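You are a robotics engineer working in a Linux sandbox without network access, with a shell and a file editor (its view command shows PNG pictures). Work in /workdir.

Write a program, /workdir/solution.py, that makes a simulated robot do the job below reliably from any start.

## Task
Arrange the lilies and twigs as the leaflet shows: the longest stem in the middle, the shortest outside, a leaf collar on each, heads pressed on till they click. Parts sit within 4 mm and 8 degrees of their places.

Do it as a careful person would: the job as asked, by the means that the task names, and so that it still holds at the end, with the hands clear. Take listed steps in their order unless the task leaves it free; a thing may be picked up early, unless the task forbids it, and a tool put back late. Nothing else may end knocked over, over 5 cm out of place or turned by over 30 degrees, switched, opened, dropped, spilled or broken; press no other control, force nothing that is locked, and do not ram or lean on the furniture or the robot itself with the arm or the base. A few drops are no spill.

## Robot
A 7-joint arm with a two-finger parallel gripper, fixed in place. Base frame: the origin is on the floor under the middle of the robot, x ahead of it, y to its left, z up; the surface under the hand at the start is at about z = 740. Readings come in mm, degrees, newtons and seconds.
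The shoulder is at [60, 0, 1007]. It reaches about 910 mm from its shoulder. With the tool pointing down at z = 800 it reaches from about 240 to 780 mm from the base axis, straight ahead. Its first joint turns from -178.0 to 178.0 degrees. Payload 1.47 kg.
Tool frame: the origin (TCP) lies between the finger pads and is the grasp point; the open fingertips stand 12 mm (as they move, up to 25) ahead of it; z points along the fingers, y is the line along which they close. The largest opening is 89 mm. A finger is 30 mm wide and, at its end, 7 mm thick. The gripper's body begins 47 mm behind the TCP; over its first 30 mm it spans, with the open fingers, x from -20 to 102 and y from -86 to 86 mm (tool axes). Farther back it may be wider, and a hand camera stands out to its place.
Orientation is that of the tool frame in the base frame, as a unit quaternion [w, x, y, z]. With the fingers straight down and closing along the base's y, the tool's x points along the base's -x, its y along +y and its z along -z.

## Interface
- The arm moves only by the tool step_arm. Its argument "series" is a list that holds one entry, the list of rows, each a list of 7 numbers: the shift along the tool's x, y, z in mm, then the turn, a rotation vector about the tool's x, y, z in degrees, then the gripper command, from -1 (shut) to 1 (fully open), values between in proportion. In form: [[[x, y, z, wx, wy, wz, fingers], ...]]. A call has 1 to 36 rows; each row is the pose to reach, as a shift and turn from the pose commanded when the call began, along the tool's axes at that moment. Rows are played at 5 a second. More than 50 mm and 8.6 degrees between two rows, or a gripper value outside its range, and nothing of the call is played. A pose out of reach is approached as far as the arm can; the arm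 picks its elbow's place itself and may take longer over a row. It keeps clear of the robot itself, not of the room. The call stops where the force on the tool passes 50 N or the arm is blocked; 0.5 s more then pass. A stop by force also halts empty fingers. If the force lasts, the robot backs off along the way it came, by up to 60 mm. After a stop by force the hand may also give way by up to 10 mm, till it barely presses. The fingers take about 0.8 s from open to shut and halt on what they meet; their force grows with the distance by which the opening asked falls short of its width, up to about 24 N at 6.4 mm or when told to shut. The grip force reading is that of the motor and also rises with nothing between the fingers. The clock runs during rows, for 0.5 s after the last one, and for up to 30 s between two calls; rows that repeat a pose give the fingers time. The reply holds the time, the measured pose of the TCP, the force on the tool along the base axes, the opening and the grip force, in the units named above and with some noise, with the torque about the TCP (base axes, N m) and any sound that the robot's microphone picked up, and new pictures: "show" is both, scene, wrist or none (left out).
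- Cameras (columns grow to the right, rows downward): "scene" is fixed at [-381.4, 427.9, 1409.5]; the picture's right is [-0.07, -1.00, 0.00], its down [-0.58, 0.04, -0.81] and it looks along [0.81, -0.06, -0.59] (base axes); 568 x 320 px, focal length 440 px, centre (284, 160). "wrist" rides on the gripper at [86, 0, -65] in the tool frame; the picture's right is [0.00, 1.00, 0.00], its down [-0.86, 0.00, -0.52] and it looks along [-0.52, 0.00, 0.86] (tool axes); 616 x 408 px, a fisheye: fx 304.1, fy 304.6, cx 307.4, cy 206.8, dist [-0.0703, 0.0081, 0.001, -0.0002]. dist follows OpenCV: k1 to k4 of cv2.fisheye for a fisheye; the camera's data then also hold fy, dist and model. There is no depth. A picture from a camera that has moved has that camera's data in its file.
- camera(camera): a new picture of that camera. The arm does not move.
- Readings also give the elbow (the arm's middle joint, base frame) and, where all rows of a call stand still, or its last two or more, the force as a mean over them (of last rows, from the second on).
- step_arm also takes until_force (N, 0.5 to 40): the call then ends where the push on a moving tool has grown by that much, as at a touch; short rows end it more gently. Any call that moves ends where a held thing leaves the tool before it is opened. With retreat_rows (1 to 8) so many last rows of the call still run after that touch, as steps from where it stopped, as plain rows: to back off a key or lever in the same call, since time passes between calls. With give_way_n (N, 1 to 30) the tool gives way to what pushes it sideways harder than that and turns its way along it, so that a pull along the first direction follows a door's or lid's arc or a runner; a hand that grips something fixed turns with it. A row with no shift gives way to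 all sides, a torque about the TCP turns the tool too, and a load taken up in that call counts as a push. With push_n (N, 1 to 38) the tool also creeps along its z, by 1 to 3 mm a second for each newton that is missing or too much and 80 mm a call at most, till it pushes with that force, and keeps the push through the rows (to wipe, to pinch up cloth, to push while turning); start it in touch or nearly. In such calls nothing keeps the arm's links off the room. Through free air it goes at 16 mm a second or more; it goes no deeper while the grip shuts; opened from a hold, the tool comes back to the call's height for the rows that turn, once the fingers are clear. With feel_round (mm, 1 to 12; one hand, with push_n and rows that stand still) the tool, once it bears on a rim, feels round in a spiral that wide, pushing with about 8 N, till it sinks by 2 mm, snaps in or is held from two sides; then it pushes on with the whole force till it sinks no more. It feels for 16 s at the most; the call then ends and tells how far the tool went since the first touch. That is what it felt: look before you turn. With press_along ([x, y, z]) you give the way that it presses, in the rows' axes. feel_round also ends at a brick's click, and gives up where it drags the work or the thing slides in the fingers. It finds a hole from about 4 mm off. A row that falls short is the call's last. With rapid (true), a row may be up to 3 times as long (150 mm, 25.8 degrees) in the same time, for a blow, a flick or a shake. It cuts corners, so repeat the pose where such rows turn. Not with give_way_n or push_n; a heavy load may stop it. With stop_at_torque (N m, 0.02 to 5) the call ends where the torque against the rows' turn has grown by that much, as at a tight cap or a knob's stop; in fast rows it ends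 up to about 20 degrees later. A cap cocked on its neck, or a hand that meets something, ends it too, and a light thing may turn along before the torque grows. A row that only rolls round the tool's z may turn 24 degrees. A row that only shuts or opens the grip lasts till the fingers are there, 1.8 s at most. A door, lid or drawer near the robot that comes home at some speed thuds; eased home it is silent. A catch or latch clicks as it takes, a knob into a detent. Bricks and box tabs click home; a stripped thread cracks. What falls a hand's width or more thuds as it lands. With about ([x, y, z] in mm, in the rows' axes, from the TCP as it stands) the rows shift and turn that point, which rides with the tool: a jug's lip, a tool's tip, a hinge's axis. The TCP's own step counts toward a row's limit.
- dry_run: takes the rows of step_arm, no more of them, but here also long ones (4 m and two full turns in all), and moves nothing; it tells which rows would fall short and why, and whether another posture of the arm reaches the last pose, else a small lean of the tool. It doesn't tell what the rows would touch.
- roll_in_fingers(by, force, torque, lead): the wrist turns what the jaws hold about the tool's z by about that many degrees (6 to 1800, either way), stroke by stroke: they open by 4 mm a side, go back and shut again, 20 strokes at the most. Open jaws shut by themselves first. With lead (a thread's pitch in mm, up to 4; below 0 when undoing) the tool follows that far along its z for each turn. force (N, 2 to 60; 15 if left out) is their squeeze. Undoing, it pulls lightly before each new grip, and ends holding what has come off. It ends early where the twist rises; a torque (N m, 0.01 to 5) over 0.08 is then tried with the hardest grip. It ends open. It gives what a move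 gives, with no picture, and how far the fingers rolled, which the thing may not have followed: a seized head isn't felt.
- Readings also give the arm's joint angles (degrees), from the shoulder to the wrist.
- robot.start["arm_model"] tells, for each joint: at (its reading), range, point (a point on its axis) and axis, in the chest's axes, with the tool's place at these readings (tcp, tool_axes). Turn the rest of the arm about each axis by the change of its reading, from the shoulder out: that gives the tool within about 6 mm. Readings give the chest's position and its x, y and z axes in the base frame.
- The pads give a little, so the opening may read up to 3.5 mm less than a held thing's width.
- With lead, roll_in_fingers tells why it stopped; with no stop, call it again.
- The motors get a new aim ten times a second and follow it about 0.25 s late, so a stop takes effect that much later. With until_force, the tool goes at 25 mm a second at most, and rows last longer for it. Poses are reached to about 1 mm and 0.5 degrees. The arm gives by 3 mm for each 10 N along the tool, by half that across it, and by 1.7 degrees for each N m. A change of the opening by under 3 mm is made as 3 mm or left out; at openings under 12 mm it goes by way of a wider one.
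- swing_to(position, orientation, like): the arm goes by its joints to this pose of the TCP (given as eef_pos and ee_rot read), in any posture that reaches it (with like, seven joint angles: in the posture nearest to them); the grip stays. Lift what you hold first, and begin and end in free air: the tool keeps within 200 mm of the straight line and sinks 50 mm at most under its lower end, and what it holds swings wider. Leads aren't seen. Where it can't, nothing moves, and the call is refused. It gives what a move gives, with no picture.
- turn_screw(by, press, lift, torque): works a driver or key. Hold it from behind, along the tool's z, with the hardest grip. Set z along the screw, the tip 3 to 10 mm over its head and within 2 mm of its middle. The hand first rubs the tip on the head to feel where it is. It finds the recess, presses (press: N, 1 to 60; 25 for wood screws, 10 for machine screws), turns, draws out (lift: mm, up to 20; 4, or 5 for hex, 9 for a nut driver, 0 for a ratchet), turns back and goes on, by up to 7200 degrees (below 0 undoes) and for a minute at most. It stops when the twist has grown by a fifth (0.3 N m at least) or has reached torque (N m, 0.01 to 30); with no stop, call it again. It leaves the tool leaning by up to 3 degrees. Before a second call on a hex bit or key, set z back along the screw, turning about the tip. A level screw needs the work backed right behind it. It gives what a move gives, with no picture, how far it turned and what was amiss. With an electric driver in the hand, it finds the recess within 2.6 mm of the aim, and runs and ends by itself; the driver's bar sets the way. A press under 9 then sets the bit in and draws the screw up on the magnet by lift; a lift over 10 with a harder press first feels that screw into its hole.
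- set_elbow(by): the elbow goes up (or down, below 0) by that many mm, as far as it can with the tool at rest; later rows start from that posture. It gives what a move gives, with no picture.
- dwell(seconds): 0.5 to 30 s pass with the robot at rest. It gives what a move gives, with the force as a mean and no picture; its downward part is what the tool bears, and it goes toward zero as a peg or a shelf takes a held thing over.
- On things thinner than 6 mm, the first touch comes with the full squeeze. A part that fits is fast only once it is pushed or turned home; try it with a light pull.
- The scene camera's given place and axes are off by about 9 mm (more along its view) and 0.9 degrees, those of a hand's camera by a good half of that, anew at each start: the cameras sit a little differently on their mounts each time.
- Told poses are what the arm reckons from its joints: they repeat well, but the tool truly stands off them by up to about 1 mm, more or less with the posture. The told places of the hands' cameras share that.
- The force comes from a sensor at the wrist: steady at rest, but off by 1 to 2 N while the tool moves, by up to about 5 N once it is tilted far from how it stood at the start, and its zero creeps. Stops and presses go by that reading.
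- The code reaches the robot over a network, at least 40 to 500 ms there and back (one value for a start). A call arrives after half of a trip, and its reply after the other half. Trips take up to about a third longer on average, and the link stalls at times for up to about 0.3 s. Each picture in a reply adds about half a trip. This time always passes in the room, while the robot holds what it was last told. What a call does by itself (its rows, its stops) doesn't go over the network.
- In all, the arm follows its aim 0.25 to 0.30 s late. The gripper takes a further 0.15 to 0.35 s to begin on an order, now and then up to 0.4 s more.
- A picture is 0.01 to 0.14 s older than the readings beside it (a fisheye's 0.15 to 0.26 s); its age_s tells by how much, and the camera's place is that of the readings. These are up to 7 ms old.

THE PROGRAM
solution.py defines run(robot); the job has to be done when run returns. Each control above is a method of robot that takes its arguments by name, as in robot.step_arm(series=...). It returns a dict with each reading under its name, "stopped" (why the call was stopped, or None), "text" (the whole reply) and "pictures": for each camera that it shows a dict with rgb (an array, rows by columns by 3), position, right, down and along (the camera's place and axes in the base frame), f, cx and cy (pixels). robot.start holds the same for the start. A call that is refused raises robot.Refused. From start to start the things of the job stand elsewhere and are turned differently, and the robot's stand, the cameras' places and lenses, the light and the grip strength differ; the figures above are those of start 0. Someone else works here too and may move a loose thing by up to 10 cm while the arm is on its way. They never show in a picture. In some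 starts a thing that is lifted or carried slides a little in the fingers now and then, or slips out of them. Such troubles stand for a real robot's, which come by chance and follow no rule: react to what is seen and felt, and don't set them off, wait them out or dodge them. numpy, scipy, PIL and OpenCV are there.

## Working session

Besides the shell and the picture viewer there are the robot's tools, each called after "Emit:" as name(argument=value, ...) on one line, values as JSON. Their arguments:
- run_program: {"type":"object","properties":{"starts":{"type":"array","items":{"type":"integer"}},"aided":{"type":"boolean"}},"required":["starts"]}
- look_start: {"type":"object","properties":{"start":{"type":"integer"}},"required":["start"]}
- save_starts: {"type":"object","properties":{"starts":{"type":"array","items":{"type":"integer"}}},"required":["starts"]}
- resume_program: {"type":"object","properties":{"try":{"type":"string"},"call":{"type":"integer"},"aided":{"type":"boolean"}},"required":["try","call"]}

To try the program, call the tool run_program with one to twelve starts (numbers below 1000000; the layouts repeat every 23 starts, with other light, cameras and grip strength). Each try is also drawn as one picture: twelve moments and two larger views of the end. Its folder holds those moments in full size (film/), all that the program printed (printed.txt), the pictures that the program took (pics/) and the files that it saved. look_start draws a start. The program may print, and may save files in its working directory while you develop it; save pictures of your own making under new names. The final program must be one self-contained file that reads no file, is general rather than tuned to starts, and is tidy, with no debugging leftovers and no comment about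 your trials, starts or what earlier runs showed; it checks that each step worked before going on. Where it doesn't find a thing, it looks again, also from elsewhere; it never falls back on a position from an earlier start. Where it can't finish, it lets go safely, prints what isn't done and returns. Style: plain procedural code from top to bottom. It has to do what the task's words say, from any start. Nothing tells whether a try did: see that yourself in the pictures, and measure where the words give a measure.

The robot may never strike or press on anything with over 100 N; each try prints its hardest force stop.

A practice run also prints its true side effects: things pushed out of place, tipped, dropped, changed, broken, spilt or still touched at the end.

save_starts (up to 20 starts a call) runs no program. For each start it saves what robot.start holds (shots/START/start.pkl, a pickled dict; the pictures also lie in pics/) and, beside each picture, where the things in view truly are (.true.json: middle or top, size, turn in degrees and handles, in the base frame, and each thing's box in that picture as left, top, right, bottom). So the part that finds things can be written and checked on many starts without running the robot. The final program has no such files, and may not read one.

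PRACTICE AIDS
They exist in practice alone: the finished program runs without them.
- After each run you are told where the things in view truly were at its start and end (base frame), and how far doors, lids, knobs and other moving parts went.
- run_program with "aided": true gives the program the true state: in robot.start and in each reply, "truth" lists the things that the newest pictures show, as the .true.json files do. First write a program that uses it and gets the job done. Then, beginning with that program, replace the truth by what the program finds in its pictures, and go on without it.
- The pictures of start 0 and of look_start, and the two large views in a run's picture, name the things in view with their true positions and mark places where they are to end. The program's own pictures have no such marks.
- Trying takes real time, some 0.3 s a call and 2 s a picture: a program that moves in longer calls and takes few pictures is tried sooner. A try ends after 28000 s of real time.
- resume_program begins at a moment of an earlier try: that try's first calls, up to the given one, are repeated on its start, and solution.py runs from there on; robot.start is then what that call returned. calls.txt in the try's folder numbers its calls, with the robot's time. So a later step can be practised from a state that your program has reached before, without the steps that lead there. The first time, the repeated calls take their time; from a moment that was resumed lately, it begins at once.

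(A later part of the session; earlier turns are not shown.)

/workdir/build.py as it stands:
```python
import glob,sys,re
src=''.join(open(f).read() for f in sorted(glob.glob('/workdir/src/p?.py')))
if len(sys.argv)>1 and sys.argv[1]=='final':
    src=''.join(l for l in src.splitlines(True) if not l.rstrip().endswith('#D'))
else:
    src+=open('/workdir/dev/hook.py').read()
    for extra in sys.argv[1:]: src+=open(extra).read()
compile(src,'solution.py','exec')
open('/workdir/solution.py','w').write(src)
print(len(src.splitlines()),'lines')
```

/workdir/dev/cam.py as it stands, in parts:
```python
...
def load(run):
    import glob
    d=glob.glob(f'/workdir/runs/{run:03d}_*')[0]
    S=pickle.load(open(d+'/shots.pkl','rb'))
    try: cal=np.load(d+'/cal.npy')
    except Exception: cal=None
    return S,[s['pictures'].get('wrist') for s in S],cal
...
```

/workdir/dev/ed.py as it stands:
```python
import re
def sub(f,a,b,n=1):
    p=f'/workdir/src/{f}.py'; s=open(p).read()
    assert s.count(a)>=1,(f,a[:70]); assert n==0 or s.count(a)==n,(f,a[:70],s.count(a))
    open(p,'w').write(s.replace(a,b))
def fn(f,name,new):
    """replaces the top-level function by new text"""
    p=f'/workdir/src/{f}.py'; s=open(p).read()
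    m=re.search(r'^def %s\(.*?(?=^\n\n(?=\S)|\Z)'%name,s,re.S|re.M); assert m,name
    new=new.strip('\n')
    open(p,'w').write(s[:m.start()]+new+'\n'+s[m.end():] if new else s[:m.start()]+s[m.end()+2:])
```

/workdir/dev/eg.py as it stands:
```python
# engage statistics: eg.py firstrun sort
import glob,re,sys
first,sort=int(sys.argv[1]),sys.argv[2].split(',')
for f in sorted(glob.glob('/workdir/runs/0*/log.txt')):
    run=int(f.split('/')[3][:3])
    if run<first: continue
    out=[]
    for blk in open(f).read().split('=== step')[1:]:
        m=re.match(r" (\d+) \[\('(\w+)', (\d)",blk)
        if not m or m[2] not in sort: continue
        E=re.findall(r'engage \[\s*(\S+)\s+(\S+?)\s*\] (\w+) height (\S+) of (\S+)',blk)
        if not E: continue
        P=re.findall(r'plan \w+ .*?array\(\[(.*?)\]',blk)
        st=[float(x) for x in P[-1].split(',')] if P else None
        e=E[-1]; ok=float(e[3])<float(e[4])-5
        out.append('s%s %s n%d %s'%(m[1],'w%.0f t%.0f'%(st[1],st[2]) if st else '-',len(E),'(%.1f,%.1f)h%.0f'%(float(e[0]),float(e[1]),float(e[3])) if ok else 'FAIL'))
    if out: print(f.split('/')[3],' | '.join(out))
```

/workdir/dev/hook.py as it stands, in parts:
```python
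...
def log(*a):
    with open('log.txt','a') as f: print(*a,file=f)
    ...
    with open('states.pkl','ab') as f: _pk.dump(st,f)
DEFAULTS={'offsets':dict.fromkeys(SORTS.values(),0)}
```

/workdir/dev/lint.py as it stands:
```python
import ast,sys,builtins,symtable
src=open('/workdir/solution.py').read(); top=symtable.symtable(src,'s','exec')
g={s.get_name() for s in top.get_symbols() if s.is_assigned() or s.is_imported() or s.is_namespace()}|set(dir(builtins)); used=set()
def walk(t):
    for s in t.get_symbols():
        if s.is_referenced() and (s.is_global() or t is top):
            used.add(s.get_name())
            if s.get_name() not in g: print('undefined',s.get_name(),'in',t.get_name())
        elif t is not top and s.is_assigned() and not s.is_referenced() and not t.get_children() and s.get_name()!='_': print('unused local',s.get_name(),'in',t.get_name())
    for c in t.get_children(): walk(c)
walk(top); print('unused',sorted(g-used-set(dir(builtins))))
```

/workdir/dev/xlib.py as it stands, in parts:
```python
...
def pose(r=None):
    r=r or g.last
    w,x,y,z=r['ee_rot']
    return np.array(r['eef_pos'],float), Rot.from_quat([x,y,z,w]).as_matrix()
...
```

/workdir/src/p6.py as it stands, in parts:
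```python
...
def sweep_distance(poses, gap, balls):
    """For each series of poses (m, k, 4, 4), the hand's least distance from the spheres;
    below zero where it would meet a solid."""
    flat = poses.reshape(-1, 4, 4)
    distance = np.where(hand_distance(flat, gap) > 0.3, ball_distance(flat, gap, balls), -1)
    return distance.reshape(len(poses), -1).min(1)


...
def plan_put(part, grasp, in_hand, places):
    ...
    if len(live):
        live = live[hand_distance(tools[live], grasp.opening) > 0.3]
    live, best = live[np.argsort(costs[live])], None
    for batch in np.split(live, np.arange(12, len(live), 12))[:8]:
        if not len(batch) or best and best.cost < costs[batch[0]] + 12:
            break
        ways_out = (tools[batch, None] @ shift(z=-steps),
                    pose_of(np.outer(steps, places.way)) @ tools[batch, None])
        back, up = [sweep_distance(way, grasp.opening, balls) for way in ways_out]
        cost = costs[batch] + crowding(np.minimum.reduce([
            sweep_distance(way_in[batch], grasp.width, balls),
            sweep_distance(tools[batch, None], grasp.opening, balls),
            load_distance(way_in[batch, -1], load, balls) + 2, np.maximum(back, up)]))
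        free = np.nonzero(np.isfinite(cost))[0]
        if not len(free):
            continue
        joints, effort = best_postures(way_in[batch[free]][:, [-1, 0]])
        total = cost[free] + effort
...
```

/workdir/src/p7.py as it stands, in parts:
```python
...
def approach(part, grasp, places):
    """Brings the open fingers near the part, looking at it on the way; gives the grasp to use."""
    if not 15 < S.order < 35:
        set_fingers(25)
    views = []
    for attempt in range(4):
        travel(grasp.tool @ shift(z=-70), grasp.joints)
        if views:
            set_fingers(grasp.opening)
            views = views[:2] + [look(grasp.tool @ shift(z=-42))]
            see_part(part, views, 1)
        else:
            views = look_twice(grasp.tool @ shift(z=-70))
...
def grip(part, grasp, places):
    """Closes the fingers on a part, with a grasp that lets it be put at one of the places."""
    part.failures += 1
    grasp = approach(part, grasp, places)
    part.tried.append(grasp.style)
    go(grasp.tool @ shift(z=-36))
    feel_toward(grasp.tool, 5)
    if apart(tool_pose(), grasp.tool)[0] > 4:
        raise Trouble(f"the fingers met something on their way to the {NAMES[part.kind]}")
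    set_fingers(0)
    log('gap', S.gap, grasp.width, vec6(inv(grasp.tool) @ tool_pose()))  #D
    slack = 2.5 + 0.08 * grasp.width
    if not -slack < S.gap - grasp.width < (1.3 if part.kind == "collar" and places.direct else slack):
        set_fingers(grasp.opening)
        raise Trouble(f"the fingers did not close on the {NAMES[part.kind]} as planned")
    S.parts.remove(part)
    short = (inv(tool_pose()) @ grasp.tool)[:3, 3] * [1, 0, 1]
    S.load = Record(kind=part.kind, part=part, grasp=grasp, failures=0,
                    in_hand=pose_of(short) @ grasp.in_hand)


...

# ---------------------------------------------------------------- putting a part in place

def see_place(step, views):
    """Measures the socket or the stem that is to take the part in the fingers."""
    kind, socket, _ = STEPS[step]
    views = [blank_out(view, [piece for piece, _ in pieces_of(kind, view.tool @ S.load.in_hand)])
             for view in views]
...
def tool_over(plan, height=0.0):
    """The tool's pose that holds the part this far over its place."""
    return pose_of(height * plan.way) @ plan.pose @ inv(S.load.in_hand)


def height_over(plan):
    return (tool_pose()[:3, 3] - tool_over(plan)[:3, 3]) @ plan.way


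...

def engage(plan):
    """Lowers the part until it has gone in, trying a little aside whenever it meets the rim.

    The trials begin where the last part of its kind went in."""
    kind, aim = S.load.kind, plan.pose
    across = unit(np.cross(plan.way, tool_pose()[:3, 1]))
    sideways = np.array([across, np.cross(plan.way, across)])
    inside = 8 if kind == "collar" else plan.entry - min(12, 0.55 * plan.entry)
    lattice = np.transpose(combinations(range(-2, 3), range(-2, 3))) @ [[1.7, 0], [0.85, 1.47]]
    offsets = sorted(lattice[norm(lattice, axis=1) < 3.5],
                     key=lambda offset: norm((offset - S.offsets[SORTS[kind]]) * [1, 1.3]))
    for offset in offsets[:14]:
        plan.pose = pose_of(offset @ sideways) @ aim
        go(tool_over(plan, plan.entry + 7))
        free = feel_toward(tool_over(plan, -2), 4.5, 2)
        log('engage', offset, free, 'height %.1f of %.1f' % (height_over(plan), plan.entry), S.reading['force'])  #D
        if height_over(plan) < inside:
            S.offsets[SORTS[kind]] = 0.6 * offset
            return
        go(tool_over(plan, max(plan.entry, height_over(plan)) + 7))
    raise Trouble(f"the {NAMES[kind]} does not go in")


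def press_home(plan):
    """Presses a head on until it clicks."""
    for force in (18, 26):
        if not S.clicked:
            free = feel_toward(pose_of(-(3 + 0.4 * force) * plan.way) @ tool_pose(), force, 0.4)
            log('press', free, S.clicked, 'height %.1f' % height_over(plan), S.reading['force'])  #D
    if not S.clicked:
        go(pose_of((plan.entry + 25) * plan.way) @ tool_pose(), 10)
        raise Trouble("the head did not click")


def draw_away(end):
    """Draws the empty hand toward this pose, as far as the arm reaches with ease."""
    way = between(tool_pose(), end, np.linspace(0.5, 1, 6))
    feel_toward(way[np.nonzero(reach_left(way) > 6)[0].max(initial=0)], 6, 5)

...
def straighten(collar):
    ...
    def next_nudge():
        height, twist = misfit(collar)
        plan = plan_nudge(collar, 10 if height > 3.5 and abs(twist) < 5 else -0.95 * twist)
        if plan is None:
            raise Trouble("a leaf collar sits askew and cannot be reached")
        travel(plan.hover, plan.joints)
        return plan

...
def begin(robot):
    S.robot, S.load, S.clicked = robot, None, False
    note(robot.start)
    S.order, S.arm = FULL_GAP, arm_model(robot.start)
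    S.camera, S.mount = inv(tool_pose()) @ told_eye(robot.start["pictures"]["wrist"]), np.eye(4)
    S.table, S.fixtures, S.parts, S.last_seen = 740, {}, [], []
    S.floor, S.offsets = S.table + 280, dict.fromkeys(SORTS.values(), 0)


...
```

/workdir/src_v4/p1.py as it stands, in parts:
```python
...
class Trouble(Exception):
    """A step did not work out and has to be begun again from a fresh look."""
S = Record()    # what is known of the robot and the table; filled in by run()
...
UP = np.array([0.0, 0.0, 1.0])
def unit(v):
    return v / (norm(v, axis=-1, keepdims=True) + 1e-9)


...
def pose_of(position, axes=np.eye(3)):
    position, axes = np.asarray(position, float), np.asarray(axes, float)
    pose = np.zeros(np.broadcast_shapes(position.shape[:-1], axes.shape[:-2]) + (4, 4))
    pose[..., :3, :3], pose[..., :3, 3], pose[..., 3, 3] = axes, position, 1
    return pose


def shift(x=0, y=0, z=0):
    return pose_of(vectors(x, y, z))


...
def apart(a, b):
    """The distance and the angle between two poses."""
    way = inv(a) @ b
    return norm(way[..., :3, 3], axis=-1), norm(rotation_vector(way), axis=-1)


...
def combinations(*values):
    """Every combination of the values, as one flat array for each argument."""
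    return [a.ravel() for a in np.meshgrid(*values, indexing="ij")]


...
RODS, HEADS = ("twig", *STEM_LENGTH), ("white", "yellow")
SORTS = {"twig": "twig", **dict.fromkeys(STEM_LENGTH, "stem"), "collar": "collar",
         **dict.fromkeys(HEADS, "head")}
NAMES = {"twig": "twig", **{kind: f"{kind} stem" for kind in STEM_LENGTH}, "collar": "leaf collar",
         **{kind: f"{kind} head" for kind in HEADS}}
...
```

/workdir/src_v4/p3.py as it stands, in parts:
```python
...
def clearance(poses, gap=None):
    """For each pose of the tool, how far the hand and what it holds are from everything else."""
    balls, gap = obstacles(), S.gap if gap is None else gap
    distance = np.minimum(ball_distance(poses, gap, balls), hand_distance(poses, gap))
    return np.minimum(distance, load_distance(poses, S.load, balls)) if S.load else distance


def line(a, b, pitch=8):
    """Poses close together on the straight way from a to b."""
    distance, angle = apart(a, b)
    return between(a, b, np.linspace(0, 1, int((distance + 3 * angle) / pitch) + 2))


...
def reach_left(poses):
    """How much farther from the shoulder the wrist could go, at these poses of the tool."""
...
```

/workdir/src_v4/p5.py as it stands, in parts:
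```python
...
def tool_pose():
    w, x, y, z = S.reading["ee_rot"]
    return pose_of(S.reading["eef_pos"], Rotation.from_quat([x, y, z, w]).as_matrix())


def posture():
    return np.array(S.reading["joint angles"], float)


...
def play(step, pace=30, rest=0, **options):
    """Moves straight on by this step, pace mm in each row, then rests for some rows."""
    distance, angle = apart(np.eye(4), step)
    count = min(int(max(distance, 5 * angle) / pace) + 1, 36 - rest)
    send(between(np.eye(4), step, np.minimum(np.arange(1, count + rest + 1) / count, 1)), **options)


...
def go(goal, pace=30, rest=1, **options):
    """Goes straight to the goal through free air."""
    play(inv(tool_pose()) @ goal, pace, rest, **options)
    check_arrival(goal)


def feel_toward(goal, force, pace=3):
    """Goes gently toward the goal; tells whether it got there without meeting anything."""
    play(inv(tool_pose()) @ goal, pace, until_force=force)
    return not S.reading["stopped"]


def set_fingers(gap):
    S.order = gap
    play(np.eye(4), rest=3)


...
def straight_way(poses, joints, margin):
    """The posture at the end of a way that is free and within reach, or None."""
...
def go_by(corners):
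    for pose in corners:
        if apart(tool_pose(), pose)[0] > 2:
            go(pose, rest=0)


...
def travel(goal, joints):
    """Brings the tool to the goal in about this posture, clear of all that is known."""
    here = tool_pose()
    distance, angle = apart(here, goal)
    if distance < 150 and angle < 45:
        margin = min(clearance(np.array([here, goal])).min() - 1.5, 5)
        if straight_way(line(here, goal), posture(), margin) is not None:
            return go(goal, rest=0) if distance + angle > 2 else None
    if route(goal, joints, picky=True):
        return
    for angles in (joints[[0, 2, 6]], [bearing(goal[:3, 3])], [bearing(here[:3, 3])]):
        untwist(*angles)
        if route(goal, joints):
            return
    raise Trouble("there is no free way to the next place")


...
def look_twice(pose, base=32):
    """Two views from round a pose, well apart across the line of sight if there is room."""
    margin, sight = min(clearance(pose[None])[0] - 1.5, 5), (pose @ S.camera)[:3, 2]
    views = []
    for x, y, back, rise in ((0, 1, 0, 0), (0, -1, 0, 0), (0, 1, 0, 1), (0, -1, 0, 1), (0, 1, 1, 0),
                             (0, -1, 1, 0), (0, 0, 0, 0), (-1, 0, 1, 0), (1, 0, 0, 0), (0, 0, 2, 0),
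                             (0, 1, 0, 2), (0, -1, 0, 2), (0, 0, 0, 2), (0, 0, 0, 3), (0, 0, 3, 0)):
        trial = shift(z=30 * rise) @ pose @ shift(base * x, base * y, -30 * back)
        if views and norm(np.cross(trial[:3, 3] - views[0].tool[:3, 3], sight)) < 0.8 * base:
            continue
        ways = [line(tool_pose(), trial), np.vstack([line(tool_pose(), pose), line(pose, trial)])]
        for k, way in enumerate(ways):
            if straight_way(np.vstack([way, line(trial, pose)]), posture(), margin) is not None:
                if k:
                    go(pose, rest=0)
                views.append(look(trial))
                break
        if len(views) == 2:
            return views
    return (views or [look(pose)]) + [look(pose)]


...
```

```bash
cd /workdir && python - <<'EOF'
exec(open('/workdir/dev/ed.py').read())
# margins
fn('p5','exits','''
def room_at(poses):
    """The margin to keep on short ways that begin or end at these poses."""
    return np.clip(clearance(np.array(poses)).min() - 1.5, 0.2, 5)


def exits(pose, joints):
    """Straight ways from a pose out into free air: their lengths, corners and last postures."""
    margin, ways = room_at([pose]), []
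    at_first, inward = min(clearance(pose[None])[0] - 1.5, margin), -unit(pose[:3, 3] * [1, 1, 0])
    for back in (0, 50):
        corner = pose @ shift(z=-back)
        start = straight_way(line(pose, corner), joints, at_first)
        for slant in (0, 0.7) if start is not None else ():
            here, reached = corner, start
            for rise in (0, 40, 90, 150, 220, 300):
                end = pose_of(rise * (UP + slant * inward)) @ corner
                reached = straight_way(line(here, end), reached, margin if back + rise > 50 else at_first)
                if reached is None:
                    break
                if (rise or not slant) and clearance(end[None])[0] > 20:
                    ways.append((back + rise * (1 + slant), [corner] * bool(back) + [end], reached))
                here = end
    return ways


def ready_fingers(gap):
    """Sets the empty fingers to this opening, after going where they have room for that."""
    def has_room(pose):
        return min(clearance(pose[None], trial)[0] for trial in np.linspace(S.gap, gap, 5)) > 5

    if not has_room(tool_pose()):
        ways = [way for way in exits(tool_pose(), posture()) if has_room(way[1][-1])]
        go_by(min(ways, key=lambda way: way[0], default=(0, []))[1])
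    before = S.order
    set_fingers(gap)
    if S.gap > gap + 4:
        set_fingers(before)
        raise Trouble("there was something between the fingers")
''')
sub('p5','''        margin = min(clearance(np.array([here, goal])).min() - 1.5, 5)
        if straight_way(line(here, goal), posture(), margin) is not None:
            return go(goal, rest=0) if distance + angle > 2 else None
''','''        if straight_way(line(here, goal), posture(), room_at([here, goal])) is not None:
            return go(goal, rest=0)
''')
sub('p5','''    distance, angle = apart(here, goal)
    if distance < 150''','''    distance, angle = apart(here, goal)
    if distance + angle < 2:
        return
    if distance < 150''')
sub('p5','''    margin, sight = min(clearance(pose[None])[0] - 1.5, 5), (pose @ S.camera)[:3, 2]
    views = []''','''    margin, sight, views = room_at([pose]), (pose @ S.camera)[:3, 2], []''')
sub('p7','''        set_fingers(25)
''','''        ready_fingers(25)
''')
sub('p7','''    set_fingers(0)
    views = look_twice(next_nudge''','''    ready_fingers(0)
    views = look_twice(next_nudge''')
sub('p7','-0.95 * twist','-twist')
sub('p6','''        back, up = [sweep_distance(way, grasp.opening, balls) for way in ways_out]
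''','''        back, up = [np.minimum(sweep_distance(way, grasp.opening, balls),
                               np.maximum(0.5, reach_left(way[:, -1]))) for way in ways_out]
''')
fn('p7','engage','''
def engage(plan):
    """Lowers the part until it has gone in, trying a little aside whenever it meets the rim.

    The trials begin about where the last parts of its sort went in."""
    kind, aim, usual = S.load.kind, plan.pose, S.offsets[SORTS[S.load.kind]]
    across = unit(np.cross(plan.way, tool_pose()[:3, 1]))
    sideways = np.array([across, np.cross(plan.way, across)])
    inside = 8 if kind == "collar" else plan.entry - min(12, 0.45 * plan.entry)
    lattice = np.transpose(combinations(range(-2, 3), range(-2, 3))) @ [[1.6, 0], [0.8, 1.39]]
    for offset in sorted(lattice, key=lambda offset: norm(offset * [1, 1.3] + [0.1, 0]))[:13]:
        plan.pose = pose_of((usual + offset) @ sideways) @ aim
        go(tool_over(plan, plan.entry + 7))
        free = feel_toward(tool_over(plan, -6 if kind in HEADS else -2), 4.5, 2)
        log('engage', usual + offset, free, 'height %.1f of %.1f' % (height_over(plan), plan.entry), S.reading['force'])  #D
        beside = kind in HEADS and free and not S.clicked and height_over(plan) < -4
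        if height_over(plan) < inside and not beside:
            S.offsets[SORTS[kind]] = usual + 0.4 * offset
            return
        go(tool_over(plan, max(plan.entry, height_over(plan)) + 7), 10 if beside else 30)
        if beside:
            break
    raise Trouble(f"the {NAMES[kind]} does not go in")
''')
fn('p7','press_home','''
def press_home(plan):
    """Presses a head on, harder and harder until it clicks, and eases off again."""
    aim = tool_pose()
    for depth in (10, 4, 4, 4, 4):
        if not S.clicked:
            push = pose_of(-depth * plan.way)
            free = feel_toward(push @ tool_pose(), 25, 0.5)
            aim = push @ aim if free else tool_pose()
            log('press', free, S.clicked, 'height %.1f' % height_over(plan), S.reading['force'])  #D
    play(inv(aim) @ tool_pose(), 5)
    if not S.clicked:
        go(tool_over(plan, plan.entry + 25), 10)
        raise Trouble("the head did not click")
''')
sub('p7','''    S.floor, S.offsets = S.table + 280, dict.fromkeys(SORTS.values(), 0)''','''    S.floor, S.offsets = S.table + 280, dict(FIRST_OFFSETS)''')
sub('p7','''# ---------------------------------------------------------------- putting a part in place
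''','''# ---------------------------------------------------------------- putting a part in place

# Where to aim at first, toward the hand and across: a stem's top looks nearer than it is.
FIRST_OFFSETS = {"twig": (0, 0), "stem": (0, 0), "collar": (-0.6, 0), "head": (-1.9, 0)}

''')
s=open('dev/hook.py').read().replace("DEFAULTS={'offsets':dict.fromkeys(SORTS.values(),0)}","DEFAULTS={'offsets':dict(FIRST_OFFSETS)}"); open('dev/hook.py','w').write(s)
EOF
cat dev/rs.py; python dev/eg.py 18 twig,long,medium,short | cut -c1-330; for r in runs/02[3-5]*; do grep -h "^press" $r/log.txt 2>/dev/null| cut -c7-60 | tr '\n' '|'; echo; done | grep . | cut -c1-500
```

```text
# rs.py run start call [python code to patch the state] -> dev/_resume.py
import sys,pickle,base64,glob
d=sorted(glob.glob(f'/workdir/runs/{int(sys.argv[1]):03d}_start{sys.argv[2]}'))[0]; call=int(sys.argv[3])
out=[]
with open(d+'/states.pkl','rb') as f:
    while True:
        try: out.append(pickle.load(f))
        except EOFError: break
st=[s for s in out if s['calls']==call][0]
open('/workdir/dev/_resume.py','w').write('''
def run(robot):
    import base64
    st=_pk.loads(base64.b64decode(%r))
    for k,v in st.items(): setattr(S,k,_rich(v))
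    for k,v in DEFAULTS.items():
        if not hasattr(S,k): setattr(S,k,v)
    S.robot=robot; S.calls-=1; S.pics=-1; note(robot.start)
    %s
    try: work()
    except Trouble as t: print('Giving up',t)
    let_go_safely(); report()
'''%(base64.b64encode(pickle.dumps(st)),sys.argv[4] if len(sys.argv)>4 else ''))
023_start26 s0 w7 t0 n1 (0.0,0.0)h-1 | s1 w7 t0 n1 (0.0,0.0)h-0 | s2 w7 t0 n1 (0.0,0.0)h-0 | s3 w7 t24 n1 (0.0,0.0)h-1 | s4 w6 t0 n1 (0.0,0.0)h-0 | s5 w6 t0 n2 (-2.0,0.0)h-0 | s6 w6 t0 n1 (-2.0,0.0)h0 | s7 w6 t0 n1 (-2.0,0.0)h-0 | s8 w6 t-80 n5 (-4.0,0.0)h2
023_start31 s0 w7 t0 n1 (0.0,0.0)h-1 | s1 w7 t0 n1 (0.0,0.0)h-1 | s2 w7 t0 n1 (0.0,0.0)h-0 | s3 w7 t0 n1 (0.0,0.0)h-0 | s4 w6 t0 n1 (0.0,0.0)h0 | s5 w6 t0 n1 (0.0,0.0)h1 | s6 w6 t-15 n2 (-2.0,0.0)h0 | s7 w6 t0 n1 (-2.0,0.0)h0 | s8 w6 t-15 n1 (-2.0,0.0)h0
023_start41 s0 w7 t0 n1 (0.0,0.0)h-1 | s1 w7 t0 n1 (0.0,0.0)h-1 | s2 w7 t0 n1 (0.0,0.0)h-1 | s3 w7 t24 n1 (0.0,0.0)h-1 | s4 w6 t0 n1 (0.0,0.0)h1 | s5 w6 t0 n1 (0.0,0.0)h1 | s6 w6 t0 n1 (0.0,0.0)h2 | s7 w6 t0 n1 (0.0,0.0)h1 | s8 w6 t15 n2 (-2.0,0.0)h-2
023_start48 s0 w7 t0 n7 FAIL | s0 - n2 (-2.0,0.0)h-1 | s1 w7 t0 n2 (0.0,0.0)h-0 | s2 w7 t0 n1 (0.0,0.0)h0 | s3 w7 t0 n1 (0.0,0.0)h-0 | s4 w6 t0 n1 (0.0,0.0)h0 | s5 w6 t0 n1 (0.0,0.0)h1 | s6 w6 t0 n1 (0.0,0.0)h1 | s7 w6 t-15 n1 (0.0,0.0)h2 | s8 w6 t0 n1 (0.0,0.0)h0
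024_start36 s0 w7 t0 n1 (0.0,0.0)h-1 | s1 w7 t0 n1 (0.0,0.0)h-1 | s2 w7 t0 n1 (0.0,0.0)h-1 | s3 w7 t0 n1 (0.0,0.0)h-2 | s4 w6 t-15 n1 (0.0,0.0)h0 | s5 w6 t-15 n1 (0.0,0.0)h0 | s6 w6 t-15 n1 (0.0,0.0)h1 | s7 w6 t-15 n1 (0.0,0.0)h0 | s8 w6 t-15 n2 (-1.7,0.0)h-0
025_start26 s0 w7 t0 n1 (0.0,0.0)h-1 | s1 w7 t0 n1 (0.0,0.0)h-2 | s2 w7 t0 n1 (0.0,0.0)h-1 | s3 w7 t12 n1 (0.0,0.0)h-1 | s4 w6 t0 n1 (0.0,0.0)h0 | s5 w6 t0 n2 (-1.7,0.0)h-0 | s6 w6 t0 n1 (-1.7,0.0)h-0 | s7 w6 t0 n1 (-1.7,0.0)h1 | s8 w6 t0 n1 (-1.7,0.0)h0
025_start31 s0 w7 t0 n1 (0.0,0.0)h-1 | s1 w7 t0 n1 (0.0,0.0)h0 | s2 w7 t0 n1 (0.0,0.0)h-1 | s3 w7 t0 n1 (0.0,0.0)h-1 | s4 w6 t0 n1 (0.0,0.0)h1 | s5 w6 t0 n1 (0.0,0.0)h1 | s6 w6 t-15 n1 (0.0,0.0)h0 | s7 w6 t0 n1 (0.0,0.0)h0 | s8 w6 t-15 n2 (-1.7,0.0)h0
025_start41 s0 w7 t0 n1 (0.0,0.0)h-1 | s1 w7 t0 n1 (0.0,0.0)h-1 | s2 w7 t0 n1 (0.0,0.0)h-0 | s3 w7 t24 n1 (0.0,0.0)h-1 | s4 w6 t0 n1 (0.0,0.0)h0 | s5 w6 t0 n1 (0.0,0.0)h0 | s6 w6 t0 n1 (0.0,0.0)h1 | s7 w6 t0 n1 (0.0,0.0)h0 | s8 w6 t15 n1 (0.0,0.0)h-1
025_start48 s0 w7 t0 n1 (0.0,0.0)h-1 | s1 w7 t0 n1 (0.0,0.0)h-1 | s2 w7 t0 n2 (-1.7,0.0)h-1 | s3 w7 t0 n1 (-1.7,0.0)h-1 | s4 w6 t0 n1 (0.0,0.0)h0 | s5 w6 t0 n1 (0.0,0.0)h1 | s6 w6 t0 n1 (0.0,0.0)h1 | s7 w6 t-15 n1 (0.0,0.0)h1 | s8 w6 t0 n1 (0.0,0.0)h0
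True False height -0.2 [2.2, 0.3, 15.6]|True True height -2.4 [3.9, 3.0, 25.5]|False True height 1.0 [-1.5, 1.6, 2.7]|True False height 0.0 [2.2, -0.2, 16.5]|True True height -4.4 [2.5, 1.6, 25.8]|
True True height -1.8 [2.2, 0.7, 16.2]|False True height 0.6 [-1.9, 0.5, 2.5]|True True height 1.2 [1.4, 1.3, 16.7]|False True height 0.2 [-1.2, 0.7, 3.0]|False True height 1.0 [2.0, 0.0, 3.0]|
True False height 1.0 [-1.6, 0.4, 11.8]|True True height -3.4 [0.6, -0.8, 22.8]|True False height 1.3 [-2.4, 1.2, 13.2]|True True height -6.7 [-3.3, 2.6, 19.8]|True False height 0.9 [0.9, 0.1, 14.5]|True True height -6.8 [1.3, -0.2, 21.4]|True False height 0.8 [-1.3, 0.5, 13.8]|True True height -4.5 [-0.7, 1.9, 26.4]|True False height -12.5 [0.0, 0.6, 0.4]|True False height -17.4 [-0.5, 1.0, 12.3]|True False height 1.1 [-1.0, 0.3, 13.6]|True True height -5.3 [-0.7, 0.1, 21.1]|
True False height 0.5 [2.3, 0.9, 15.8]|True True height -3.0 [4.0, 2.8, 25.5]|False True height 0.6 [-2.3, 1.7, 4.5]|True False height 0.6 [1.4, -0.2, 15.7]|True True height -4.1 [2.6, 1.4, 25.6]|False True height 0.0 [-2.1, 2.4, 4.0]|True True height 0.1 [-0.6, 1.9, 16.4]|
False True height 0.7 [0.7, 3.0, 1.2]|True False height 0.9 [1.3, 4.2, 10.6]|True True height -10.2 [1.3, 5.9, 11.2]|True True height -0.1 [-0.1, 1.1, 15.9]|True False height 0.8 [-0.1, 3.8, 12.6]|True True height -5.0 [0.7, 4.8, 20.9]|True False height 0.6 [0.7, 4.3, 13.1]|True True height -9.0 [0.9, 4.4, 19.5]|
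```

```bash
cd /workdir && python - <<'EOF'
exec(open('/workdir/dev/ed.py').read())
sub('p7','''{"twig": (0, 0), "stem": (0, 0),''','''{"twig": (-0.4, 0), "stem": (-0.6, 0),''')
sub('p7','''# Where to aim at first, toward the hand and across: a stem's top looks nearer than it is.''','''# How far to aim toward the hand and across at first: thin things look a little nearer than they are.''')
EOF
W=200 ./lg 25 31 15 15 | grep -v stand | head -24; W=200 ./lg 25 31 18 18 | grep -v stand | head -20; sed -n '456,459p;582,585p' runs/025_start31/replies.txt | cut -c1-260
```

```text
=== step 15 [('white', 4, 0)] call 443 t 1269 real 842
plan white [939.7 -49.2 753.1] n 1 (([61.5, 56. , -25. , 0. , 0. ]), '52+9', ([-35.6, 68. , 41.9, 70.2, -5.7, 15.1, -50. ]))
plan white [706.8 263.4 753.7] n 1 (([61.5, 56. , -75. , 0. , 0. ]), '59+8', ([23.4, 66.3, 0.1, 34.4, 0.5, 78.2, 143.9]))
 fit part white #449 p161 d [-2.6 0.5 0.3 -1.2 2.3 -2.5] score 0.79 ERR [230.8 -315. 0.2] tilt 74/73 yaw -90/-6.0
plan white [940.1 -49.3 754.8] n 0 None
TROUBLE the white head cannot be taken as it lies 
=== step 15 [('white', 4, 0)] call 449 t 1288 real 850
plan white [940.1 -49.3 754.8] n 0 None
plan white [706.8 263.4 753.7] n 1 (([61.5, 56. , -75. , 0. , 0. ]), '59+8', ([23.4, 66.3, 0.1, 34.4, 0.5, 78.2, 143.9]))
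 fit part white #455 p163 d [-1.2 -0.4 0.9 -0.3 0.4 0.5] score 0.77 ERR [-0.4 0.2 0.2] tilt 74/73 yaw -5/-6.0
plan white [706.9 264. 754.8] n 0 None
TROUBLE the white head cannot be taken as it lies 
=== step 15 [('white', 4, 0)] call 455 t 1309 real 858
plan white [940.1 -49.3 754.8] n 0 None
plan white [706.9 264. 754.8] n 0 None
plan white [940.1 -49.3 754.8] n 6 (([61.5, 49.6, -30. , 0. , 3. ]), '60+51', ([-22.2, 58.1, 23.9, 80. , 6.5, -0.8, -70.5]))
TROUBLE the arm did not get where it was sent 
=== step 15 [('white', 4, 0)] call 457 t 1315 real 861
plan white [940.1 -49.3 754.8] n 0 None
plan white [706.9 264. 754.8] n 0 None
plan white [706.9 264. 754.8] n 34 (([61.5, 56. , -90. , 0. , 0. ]), '44+22', ([18.4, 45.6, 2.5, 75.3, 11.3, 47.7, 133.6]))
untwist [23.5 68.5 -1.1 20.7 1.6 89.3 143.8] [18.4 -14. 2.5 87. 0. 106. 133.6]
 fit part white #463 p165 d [0.3 0. 0.5 -0.2 -0.2 -0.2] score 0.74 ERR [-0.2 0.8 0.2] tilt 74/73 yaw -5/-6.0
plan white [707.1 264.5 754.8] n 35 (([61.5, 56. , -90. , 0. , 0. ]), '45+22', ([18.5, 45.4, 2.4, 75.6, 11.2, 47.3, 133.5]))
=== step 18 [('white', 2, 0)] call 564 t 1615 real 1048
plan white [940.1 -49.3 754.8] n 0 None
plan white [940.1 -49.3 754.8] n 6 (([61.5, 49.6, -30. , 0. , 3. ]), '60+51', ([-22.2, 58.1, 23.9, 80. , 6.5, -0.8, -70.5]))
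 fit part white #572 p197 d [-0.1 -0.2 -0.3 0.4 -0.2 1.7] score 0.80 ERR [393.8 -460.4 -139.9] tilt 74/13 yaw -88/99.0
plan white [940.1 -48.8 754.7] n 9 (([61.5, 49.6, -30. , 0. , 3. ]), '64+51', ([-20.5, 57.3, 22.3, 81.1, 9.9, -2.9, -73.4]))
 fit part white #575 p198 d [-0.3 0.2 0.2 -0.2 0.2 -0.3] score 0.78 ERR [393.7 -460.7 -139.5] tilt 74/13 yaw -88/99.0
plan white [940. -49. 755.] n 7 (([61.5, 49.6, -30. , 0. , 3. ]), '62+51', ([-21.2, 57.6, 23.1, 80.8, 8.6, -2.4, -72.7]))
gap 48.0 49.6 [0.4 0.2 0.5 -0.3 0.1 0. ]
TROUBLE the arm did not get where it was sent 
=== step 18 [('white', 2, 0)] call 583 t 1675 real 1077
untwist [-14.6 60.8 142.8 79.8 -57.4 139.9 57.1] [41.1 -14. 0. 87. 0. 106. 3. ]
 fit load white #589 p200 d [0.6 0.1 -0.8 0.6 -0.1 -0.4] score 0.48 0.46 ERR [-146.9 -72. 107.7] tilt 2/13 yaw -142/99.0
 fit placed2 long #589 p200 d [-0.2 -0.2 0. -0.3 0.6 -0. ] score 0.94 0.41 ERR [0.4 0.3 0. ] tilt 1/2 yaw -36/-76.0
 fit load white #592 p202 d [-0.9 -0. -0.4 0.2 -0.3 -0.1] score 0.58 0.55 ERR [103.2 110.3 79.7] tilt 2/13 yaw -142/-141.0
 fit placed2 long #592 p202 d [-0. -0.1 0. -0. 0. -0. ] score 0.94 0.28 ERR [0.4 0.3 0. ] tilt 1/2 yaw -36/-76.0
engage [-1.7 0. ] False height 2.3 of 12.5 [-1.0, 1.4, 1.7]
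 call 595 None ['heard: snap']
press True True height 0.1 [-0.6, 1.9, 16.4]
 fit placed2 white #599 p204 d [-0.2 -1. 1.7 0.1 -0.2 1.6] score 0.39 0.37 1.73 1.55 ERR [-125.4 -97.1 53.7] tilt 1/13 yaw -140/99.0
455 1308.8 [721.2, 288.5, 844.5] [0.0, 0.0, 0.5] 24.5 0.0 [ 24.  66.  -0.  34.   1.  78. 144.] None []
456 1312.6 [718.4, 286.3, 888.9] [-0.1, 0.0, 0.0] 24.5 0.1 [ 24.  68.  -3.  23.   3.  87. 143.] None []
457 1315.2 [718.4, 286.3, 889.0] [0.0, 0.0, 0.1] 24.5 0.1 [ 24.  68.  -3.  23.   3.  87. 143.] None []
458 1316.9 [716.0, 285.1, 902.4] [-0.1, -0.1, 0.2] 24.5 0.0 [ 24.  68.  -1.  21.   2.  89. 144.] None []
581 1662.0 [867.3, -64.3, 906.4] [1.0, -0.8, 2.4] 48.0 27.7 [ -0.  50.  -5.  73.  54.  14. -97.] None []
582 1667.5 [534.6, 518.8, 1086.3] [1.5, -1.3, -1.1] 48.0 27.8 [ 46.  24.  -6.  79.  33.  52. -21.] None []
583 1674.6 [-48.9, 371.8, 1226.4] [0.2, -0.3, -0.4] 48.0 28.0 [ -3.  23. 130.  86. -18. 106. 106.] None []
584 1677.8 [-46.6, 370.9, 1271.3] [0.2, -0.2, -0.2] 48.0 27.7 [ 29.  34. 123.  70. -35. 122. 118.] None []
```

```bash
cd /workdir && python build.py && python dev/lint.py | grep -v "unused local" | head; timeout 500 python dev/t16.py 18 2>&1 | tail -5 | cut -c1-400
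```

```text
2474 lines
unused ['DEFAULTS', 'log_grasps', 'run', 'stem_shape']
18 OK [0 w r488 u0.3 w50-45 c59+52>u0.3 z0] 10c-30/11:55+200 (nudge 68 ok) [12 c r847 u1.0 w84+30 c77+29>u1.0 z36] [13 c r842 u1.0 w84+30 c78+31>u1.0 z36] t43
```

Emit:
run_program(starts=[64,71,72,44], aided=true)

```text
start 64: the program ran to its end; ended at 1762 s after 631 calls; force stops 0; side effects: none; picture: runs/026_start64/film.png
truly, at the start (base frame, mm): wooden flower stand middle [447.0, 410.0, 773.0], turned 46.0 degrees; short green stem middle [69.0, 566.0, 796.0], turned -53.0 degrees; green leaf collar middle [412.0, 185.0, 755.0], turned 126.0 degrees; medium green stem middle [117.0, 602.0, 808.0], turned -53.0 degrees; green leaf collar middle [502.0, 100.0, 767.0], turned 23.0 degrees; long green stem middle [153.0, 554.0, 821.0], turned -53.0 degrees; green leaf collar middle [825.0, 171.0, 755.0], turned 92.0 degrees; medium green stem middle [142.0, 470.0, 808.0], turned -53.0 degrees; green leaf collar middle [794.0, 292.0, 755.0], turned 116.0 degrees; short green stem middle [105.0, 518.0, 796.0], turned -53.0 degrees; green leaf collar middle [692.0, 363.0, 755.0], turned 127.0 degrees; brown willow twig middle [188.0, 635.0, 852.0], turned -53.0 degrees; brown willow twig middle [242.0, 563.0, 852.0], turned -53.0 degrees; brown willow twig middle [251.0, 683.0, 852.0], turned -53.0 degrees; brown willow twig middle [306.0, 611.0, 852.0], turned -53.0 degrees; white lily head middle [454.0, 178.0, 755.0], turned -169.0 degrees
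truly, at the end (base frame, mm): wooden flower stand middle [447.0, 410.0, 773.0], turned 46.0 degrees; short green stem middle [367.0, 295.0, 827.0], turned -66.0 degrees; green leaf collar middle [364.0, 292.0, 840.0], turned 103.0 degrees; green leaf collar middle [562.0, 497.0, 840.0], turned 175.0 degrees; long green stem middle [463.0, 395.0, 853.0], turned -157.0 degrees; green leaf collar middle [464.0, 395.0, 891.0], turned 126.0 degrees; medium green stem middle [413.0, 343.0, 840.0], turned -145.0 degrees; green leaf collar middle [515.0, 449.0, 866.0], turned -68.0 degrees; green leaf collar middle [410.0, 340.0, 866.0], turned 164.0 degrees; brown willow twig middle [387.0, 412.0, 883.0], turned 46.0 degrees; brown willow twig middle [334.0, 356.0, 882.0], turned 50.0 degrees; brown willow twig middle [497.0, 525.0, 882.0], turned -28.0 degrees; brown willow twig middle [442.0, 470.0, 883.0], turned 46.0 degrees; white lily head middle [356.0, 284.0, 895.0], turned -135.0 degrees; yellow lily head middle [521.0, 454.0, 921.0], turned 44.0 degrees; white lily head middle [463.0, 395.0, 947.0], turned 101.0 degrees
All twigs, stems, collars and heads are in place.

start 71: the program ran to its end; ended at 1782 s after 714 calls; force stops 0; side effects: none; picture: runs/026_start71/film.png
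truly, at the start (base frame, mm): wooden flower stand middle [527.0, 343.0, 773.0], turned 164.0 degrees; short green stem middle [98.0, 500.0, 796.0], turned -68.0 degrees; green leaf collar middle [444.0, 187.0, 755.0], turned 164.0 degrees; medium green stem middle [154.0, 522.0, 808.0], turned -68.0 degrees; green leaf collar middle [614.0, -114.0, 749.0], turned 67.0 degrees; long green stem middle [176.0, 466.0, 821.0], turned -68.0 degrees; green leaf collar middle [608.0, -71.0, 767.0], turned 19.0 degrees; medium green stem middle [142.0, 388.0, 808.0], turned -68.0 degrees; green leaf collar middle [435.0, 66.0, 755.0], turned -38.0 degrees; short green stem middle [120.0, 444.0, 796.0], turned -68.0 degrees; green leaf collar middle [858.0, 152.0, 755.0], turned -78.0 degrees; brown willow twig middle [231.0, 534.0, 852.0], turned -69.0 degrees; brown willow twig middle [264.0, 450.0, 852.0], turned -69.0 degrees; brown willow twig middle [304.0, 563.0, 852.0], turned -69.0 degrees; brown willow twig middle [338.0, 480.0, 852.0], turned -69.0 degrees; white lily head middle [887.0, -19.0, 755.0], turned -119.0 degrees
truly, at the end (base frame, mm): wooden flower stand middle [527.0, 343.0, 773.0], turned 164.0 degrees; green leaf collar middle [670.0, 324.0, 840.0], turned 39.0 degrees; medium green stem middle [602.0, 344.0, 840.0], turned -86.0 degrees; green leaf collar middle [533.0, 363.0, 891.0], turned -117.0 degrees; green leaf collar middle [461.0, 386.0, 866.0], turned -131.0 degrees; medium green stem middle [464.0, 384.0, 840.0], turned -83.0 degrees; green leaf collar middle [397.0, 405.0, 840.0], turned 105.0 degrees; green leaf collar middle [606.0, 343.0, 866.0], turned -79.0 degrees; brown willow twig middle [627.0, 267.0, 882.0], turned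 153.0 degrees; brown willow twig middle [477.0, 311.0, 883.0], turned 2.0 degrees; brown willow twig middle [552.0, 288.0, 883.0], turned 155.0 degrees; brown willow twig middle [402.0, 333.0, 882.0], turned 174.0 degrees; white lily head middle [533.0, 363.0, 947.0], turned -135.0 degrees; yellow lily head middle [612.0, 340.0, 921.0], turned -75.0 degrees; white lily head middle [386.0, 408.0, 895.0], turned 34.0 degrees; yellow lily head middle [454.0, 388.0, 921.0], turned 107.0 degrees
All twigs, stems, collars and heads are in place.

start 72: the program ran to its end; ended at 1648 s after 653 calls; force stops 0; side effects: none; picture: runs/026_start72/film.png
truly, at the start (base frame, mm): wooden flower stand middle [457.0, 412.0, 773.0], turned 137.0 degrees; short green stem middle [72.0, 514.0, 796.0], turned -39.0 degrees; green leaf collar middle [277.0, 223.0, 755.0], turned -177.0 degrees; medium green stem middle [109.0, 561.0, 808.0], turned -39.0 degrees; green leaf collar middle [595.0, 401.0, 755.0], turned 133.0 degrees; long green stem middle [156.0, 523.0, 821.0], turned -39.0 degrees; green leaf collar middle [472.0, 237.0, 755.0], turned 174.0 degrees; medium green stem middle [165.0, 439.0, 808.0], turned -39.0 degrees; green leaf collar middle [642.0, 175.0, 767.0], turned -39.0 degrees; short green stem middle [119.0, 476.0, 796.0], turned -39.0 degrees; green leaf collar middle [532.0, 96.0, 767.0], turned 163.0 degrees; brown willow twig middle [170.0, 609.0, 852.0], turned -39.0 degrees; brown willow twig middle [241.0, 553.0, 852.0], turned -39.0 degrees; brown willow twig middle [220.0, 671.0, 852.0], turned -39.0 degrees; brown willow twig middle [290.0, 615.0, 852.0], turned -39.0 degrees; white lily head middle [852.0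, 26.0, 755.0], turned 135.0 degrees
truly, at the end (base frame, mm): wooden flower stand middle [457.0, 412.0, 773.0], turned 137.0 degrees; short green stem middle [574.0, 334.0, 827.0], turned -77.0 degrees; green leaf collar middle [471.0, 426.0, 891.0], turned -142.0 degrees; medium green stem middle [420.0, 477.0, 840.0], turned -54.0 degrees; green leaf collar middle [576.0, 332.0, 840.0], turned -164.0 degrees; green leaf collar middle [369.0, 526.0, 840.0], turned -96.0 degrees; medium green stem middle [525.0, 380.0, 840.0], turned -79.0 degrees; green leaf collar middle [528.0, 377.0, 866.0], turned 72.0 degrees; short green stem middle [371.0, 523.0, 827.0], turned -32.0 degrees; green leaf collar middle [417.0, 480.0, 866.0], turned -161.0 degrees; brown willow twig middle [458.0, 351.0, 883.0], turned 10.0 degrees; brown willow twig middle [516.0, 301.0, 882.0], turned -9.0 degrees; brown willow twig middle [342.0, 460.0, 882.0], turned 148.0 degrees; brown willow twig middle [397.0, 408.0, 883.0], turned 7.0 degrees; white lily head middle [470.0, 425.0, 947.0], turned 84.0 degrees; yellow lily head middle [413.0, 485.0, 921.0], turned 15.0 degrees
All twigs, stems, collars and heads are in place.

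start 44: the program ran to its end; ended at 1702 s after 672 calls; force stops 0; side effects: none; picture: runs/026_start44/film.png
truly, at the start (base frame, mm): wooden flower stand middle [293.0, 441.0, 773.0], turned -42.0 degrees; short green stem middle [-31.0, 590.0, 796.0], turned -33.0 degrees; green leaf collar middle [221.0, 315.0, 755.0], turned 122.0 degrees; medium green stem middle [2.0, 640.0, 808.0], turned -33.0 degrees; green leaf collar middle [412.0, 162.0, 767.0], turned -60.0 degrees; long green stem middle [52.0, 607.0, 821.0], turned -33.0 degrees; green leaf collar middle [500.0, 223.0, 767.0], turned 144.0 degrees; medium green stem middle [69.0, 524.0, 808.0], turned -33.0 degrees; green leaf collar middle [452.0, 57.0, 747.0], turned 119.0 degrees; short green stem middle [19.0, 557.0, 796.0], turned -33.0 degrees; green leaf collar middle [605.0, 419.0, 755.0], turned 139.0 degrees; brown willow twig middle [57.0, 695.0, 852.0], turned -33.0 degrees; brown willow twig middle [133.0, 645.0, 852.0], turned -33.0 degrees; brown willow twig middle [101.0, 761.0, 852.0], turned -33.0 degrees; brown willow twig middle [176.0, 712.0, 852.0], turned -33.0 degrees; white lily head middle [325.0, 297.0, 755.0], turned -85.0 degrees
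truly, at the end (base frame, mm): wooden flower stand middle [294.0, 442.0, 773.0], turned -42.0 degrees; green leaf collar middle [222.0, 475.0, 866.0], turned -109.0 degrees; medium green stem middle [333.0, 377.0, 840.0], turned -10.0 degrees; green leaf collar middle [336.0, 375.0, 866.0], turned 24.0 degrees; long green stem middle [281.0, 427.0, 853.0], turned -76.0 degrees; green leaf collar middle [173.0, 519.0, 840.0], turned 15.0 degrees; green leaf collar middle [282.0, 428.0, 891.0], turned -143.0 degrees; green leaf collar middle [385.0, 330.0, 840.0], turned 83.0 degrees; brown willow twig middle [410.0, 396.0, 882.0], turned -35.0 degrees; brown willow twig middle [236.0, 552.0, 882.0], turned -18.0 degrees; brown willow twig middle [294.0, 502.0, 883.0], turned -8.0 degrees; brown willow twig middle [354.0, 448.0, 883.0], turned -35.0 degrees; white lily head middle [284.0, 430.0, 947.0], turned -43.0 degrees; yellow lily head middle [341.0, 372.0, 921.0], turned 79.0 degrees; white lily head middle [393.0, 322.0, 895.0], turned -106.0 degrees; yellow lily head middle [217.0, 481.0, 921.0], turned 79.0 degrees
All twigs, stems, collars and heads are in place.
```

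```bash
cd /workdir; for s in 64 71 72 44; do echo "## $s"; ./sm 26 $s | cut -c1-300; done; ls runs/026_start64 runs/026_start64/film
```

```text
## 64
world call 22 t 71.4 mount [0.
s0 #22  g49.7
s8 #234  g5.9 e e
s11 #319  N-68.1 N-68.1
s12 #367  N9.7 N9.6
s12 #378  g83.5
s13 #425  g83.5 U
s15 #500  g56.0 e e
s19 #613 
## 71
world call 26 t 72.8 mount [2.
s0 #26  g33.6
s11 #314  g83.5
s12 #361  g83.5
s13 #409  g4.9
s15 #501  g56.0 U e e e
s16 #536  g56.0 [555 stopped in row 9: the held thing left the tool; the commanded pose is now the measured] !the yellow head slipped out of the fingers 
s16 #555  f g56.0 e e
s17 #591  g56.0
s17 #622  g56.0 e e
s18 #655  g48.1
s19 #707 
## 72
world call 27 t 76.9 mount [0.
s0 #27  g14.1 U
s14 #397  g55.9 e e e
s15 #435  U g55.9
s15 #460  g55.9 e e
s17 #522  g49.0
s17 #550  U [563 stopped in row 13: the arm was blocked (arm near the robot's body); the commanded pose] !the fingers met something on their way to the yellow head 
s18 #591  g49.8
s19 #645 
## 44
world call 28 t 78.8 mount [2.
s0 #28  g32.0 !the fingers did not close on the white head as planned 
s0 #40  U g31.6 !the fingers did not close on the white head as planned 
s0 #62  g6.8 e e
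s7 #232  g6.0 e e
s13 #385  U g83.6
s14 #439  !the white head cannot be taken as it lies 
s14 #445  !the white head cannot be taken as it lies 
s14 #451  g48.0
s15 #500  g56.0
s15 #524  g56.0 e e
s18 #613  g48.4
s19 #664 
runs/026_start64:
calls.txt
film
film.png
fits.pkl
log.txt
pics
printed.txt
replies.txt
solution.py
states.pkl
world.pkl

runs/026_start64/film:
00_0s.png
01_44s.png
02_138s.png
03_197s.png
04_282s.png
05_397s.png
06_610s.png
07_841s.png
08_1045s.png
09_1229s.png
10_1516s.png
11_1762s.png
```

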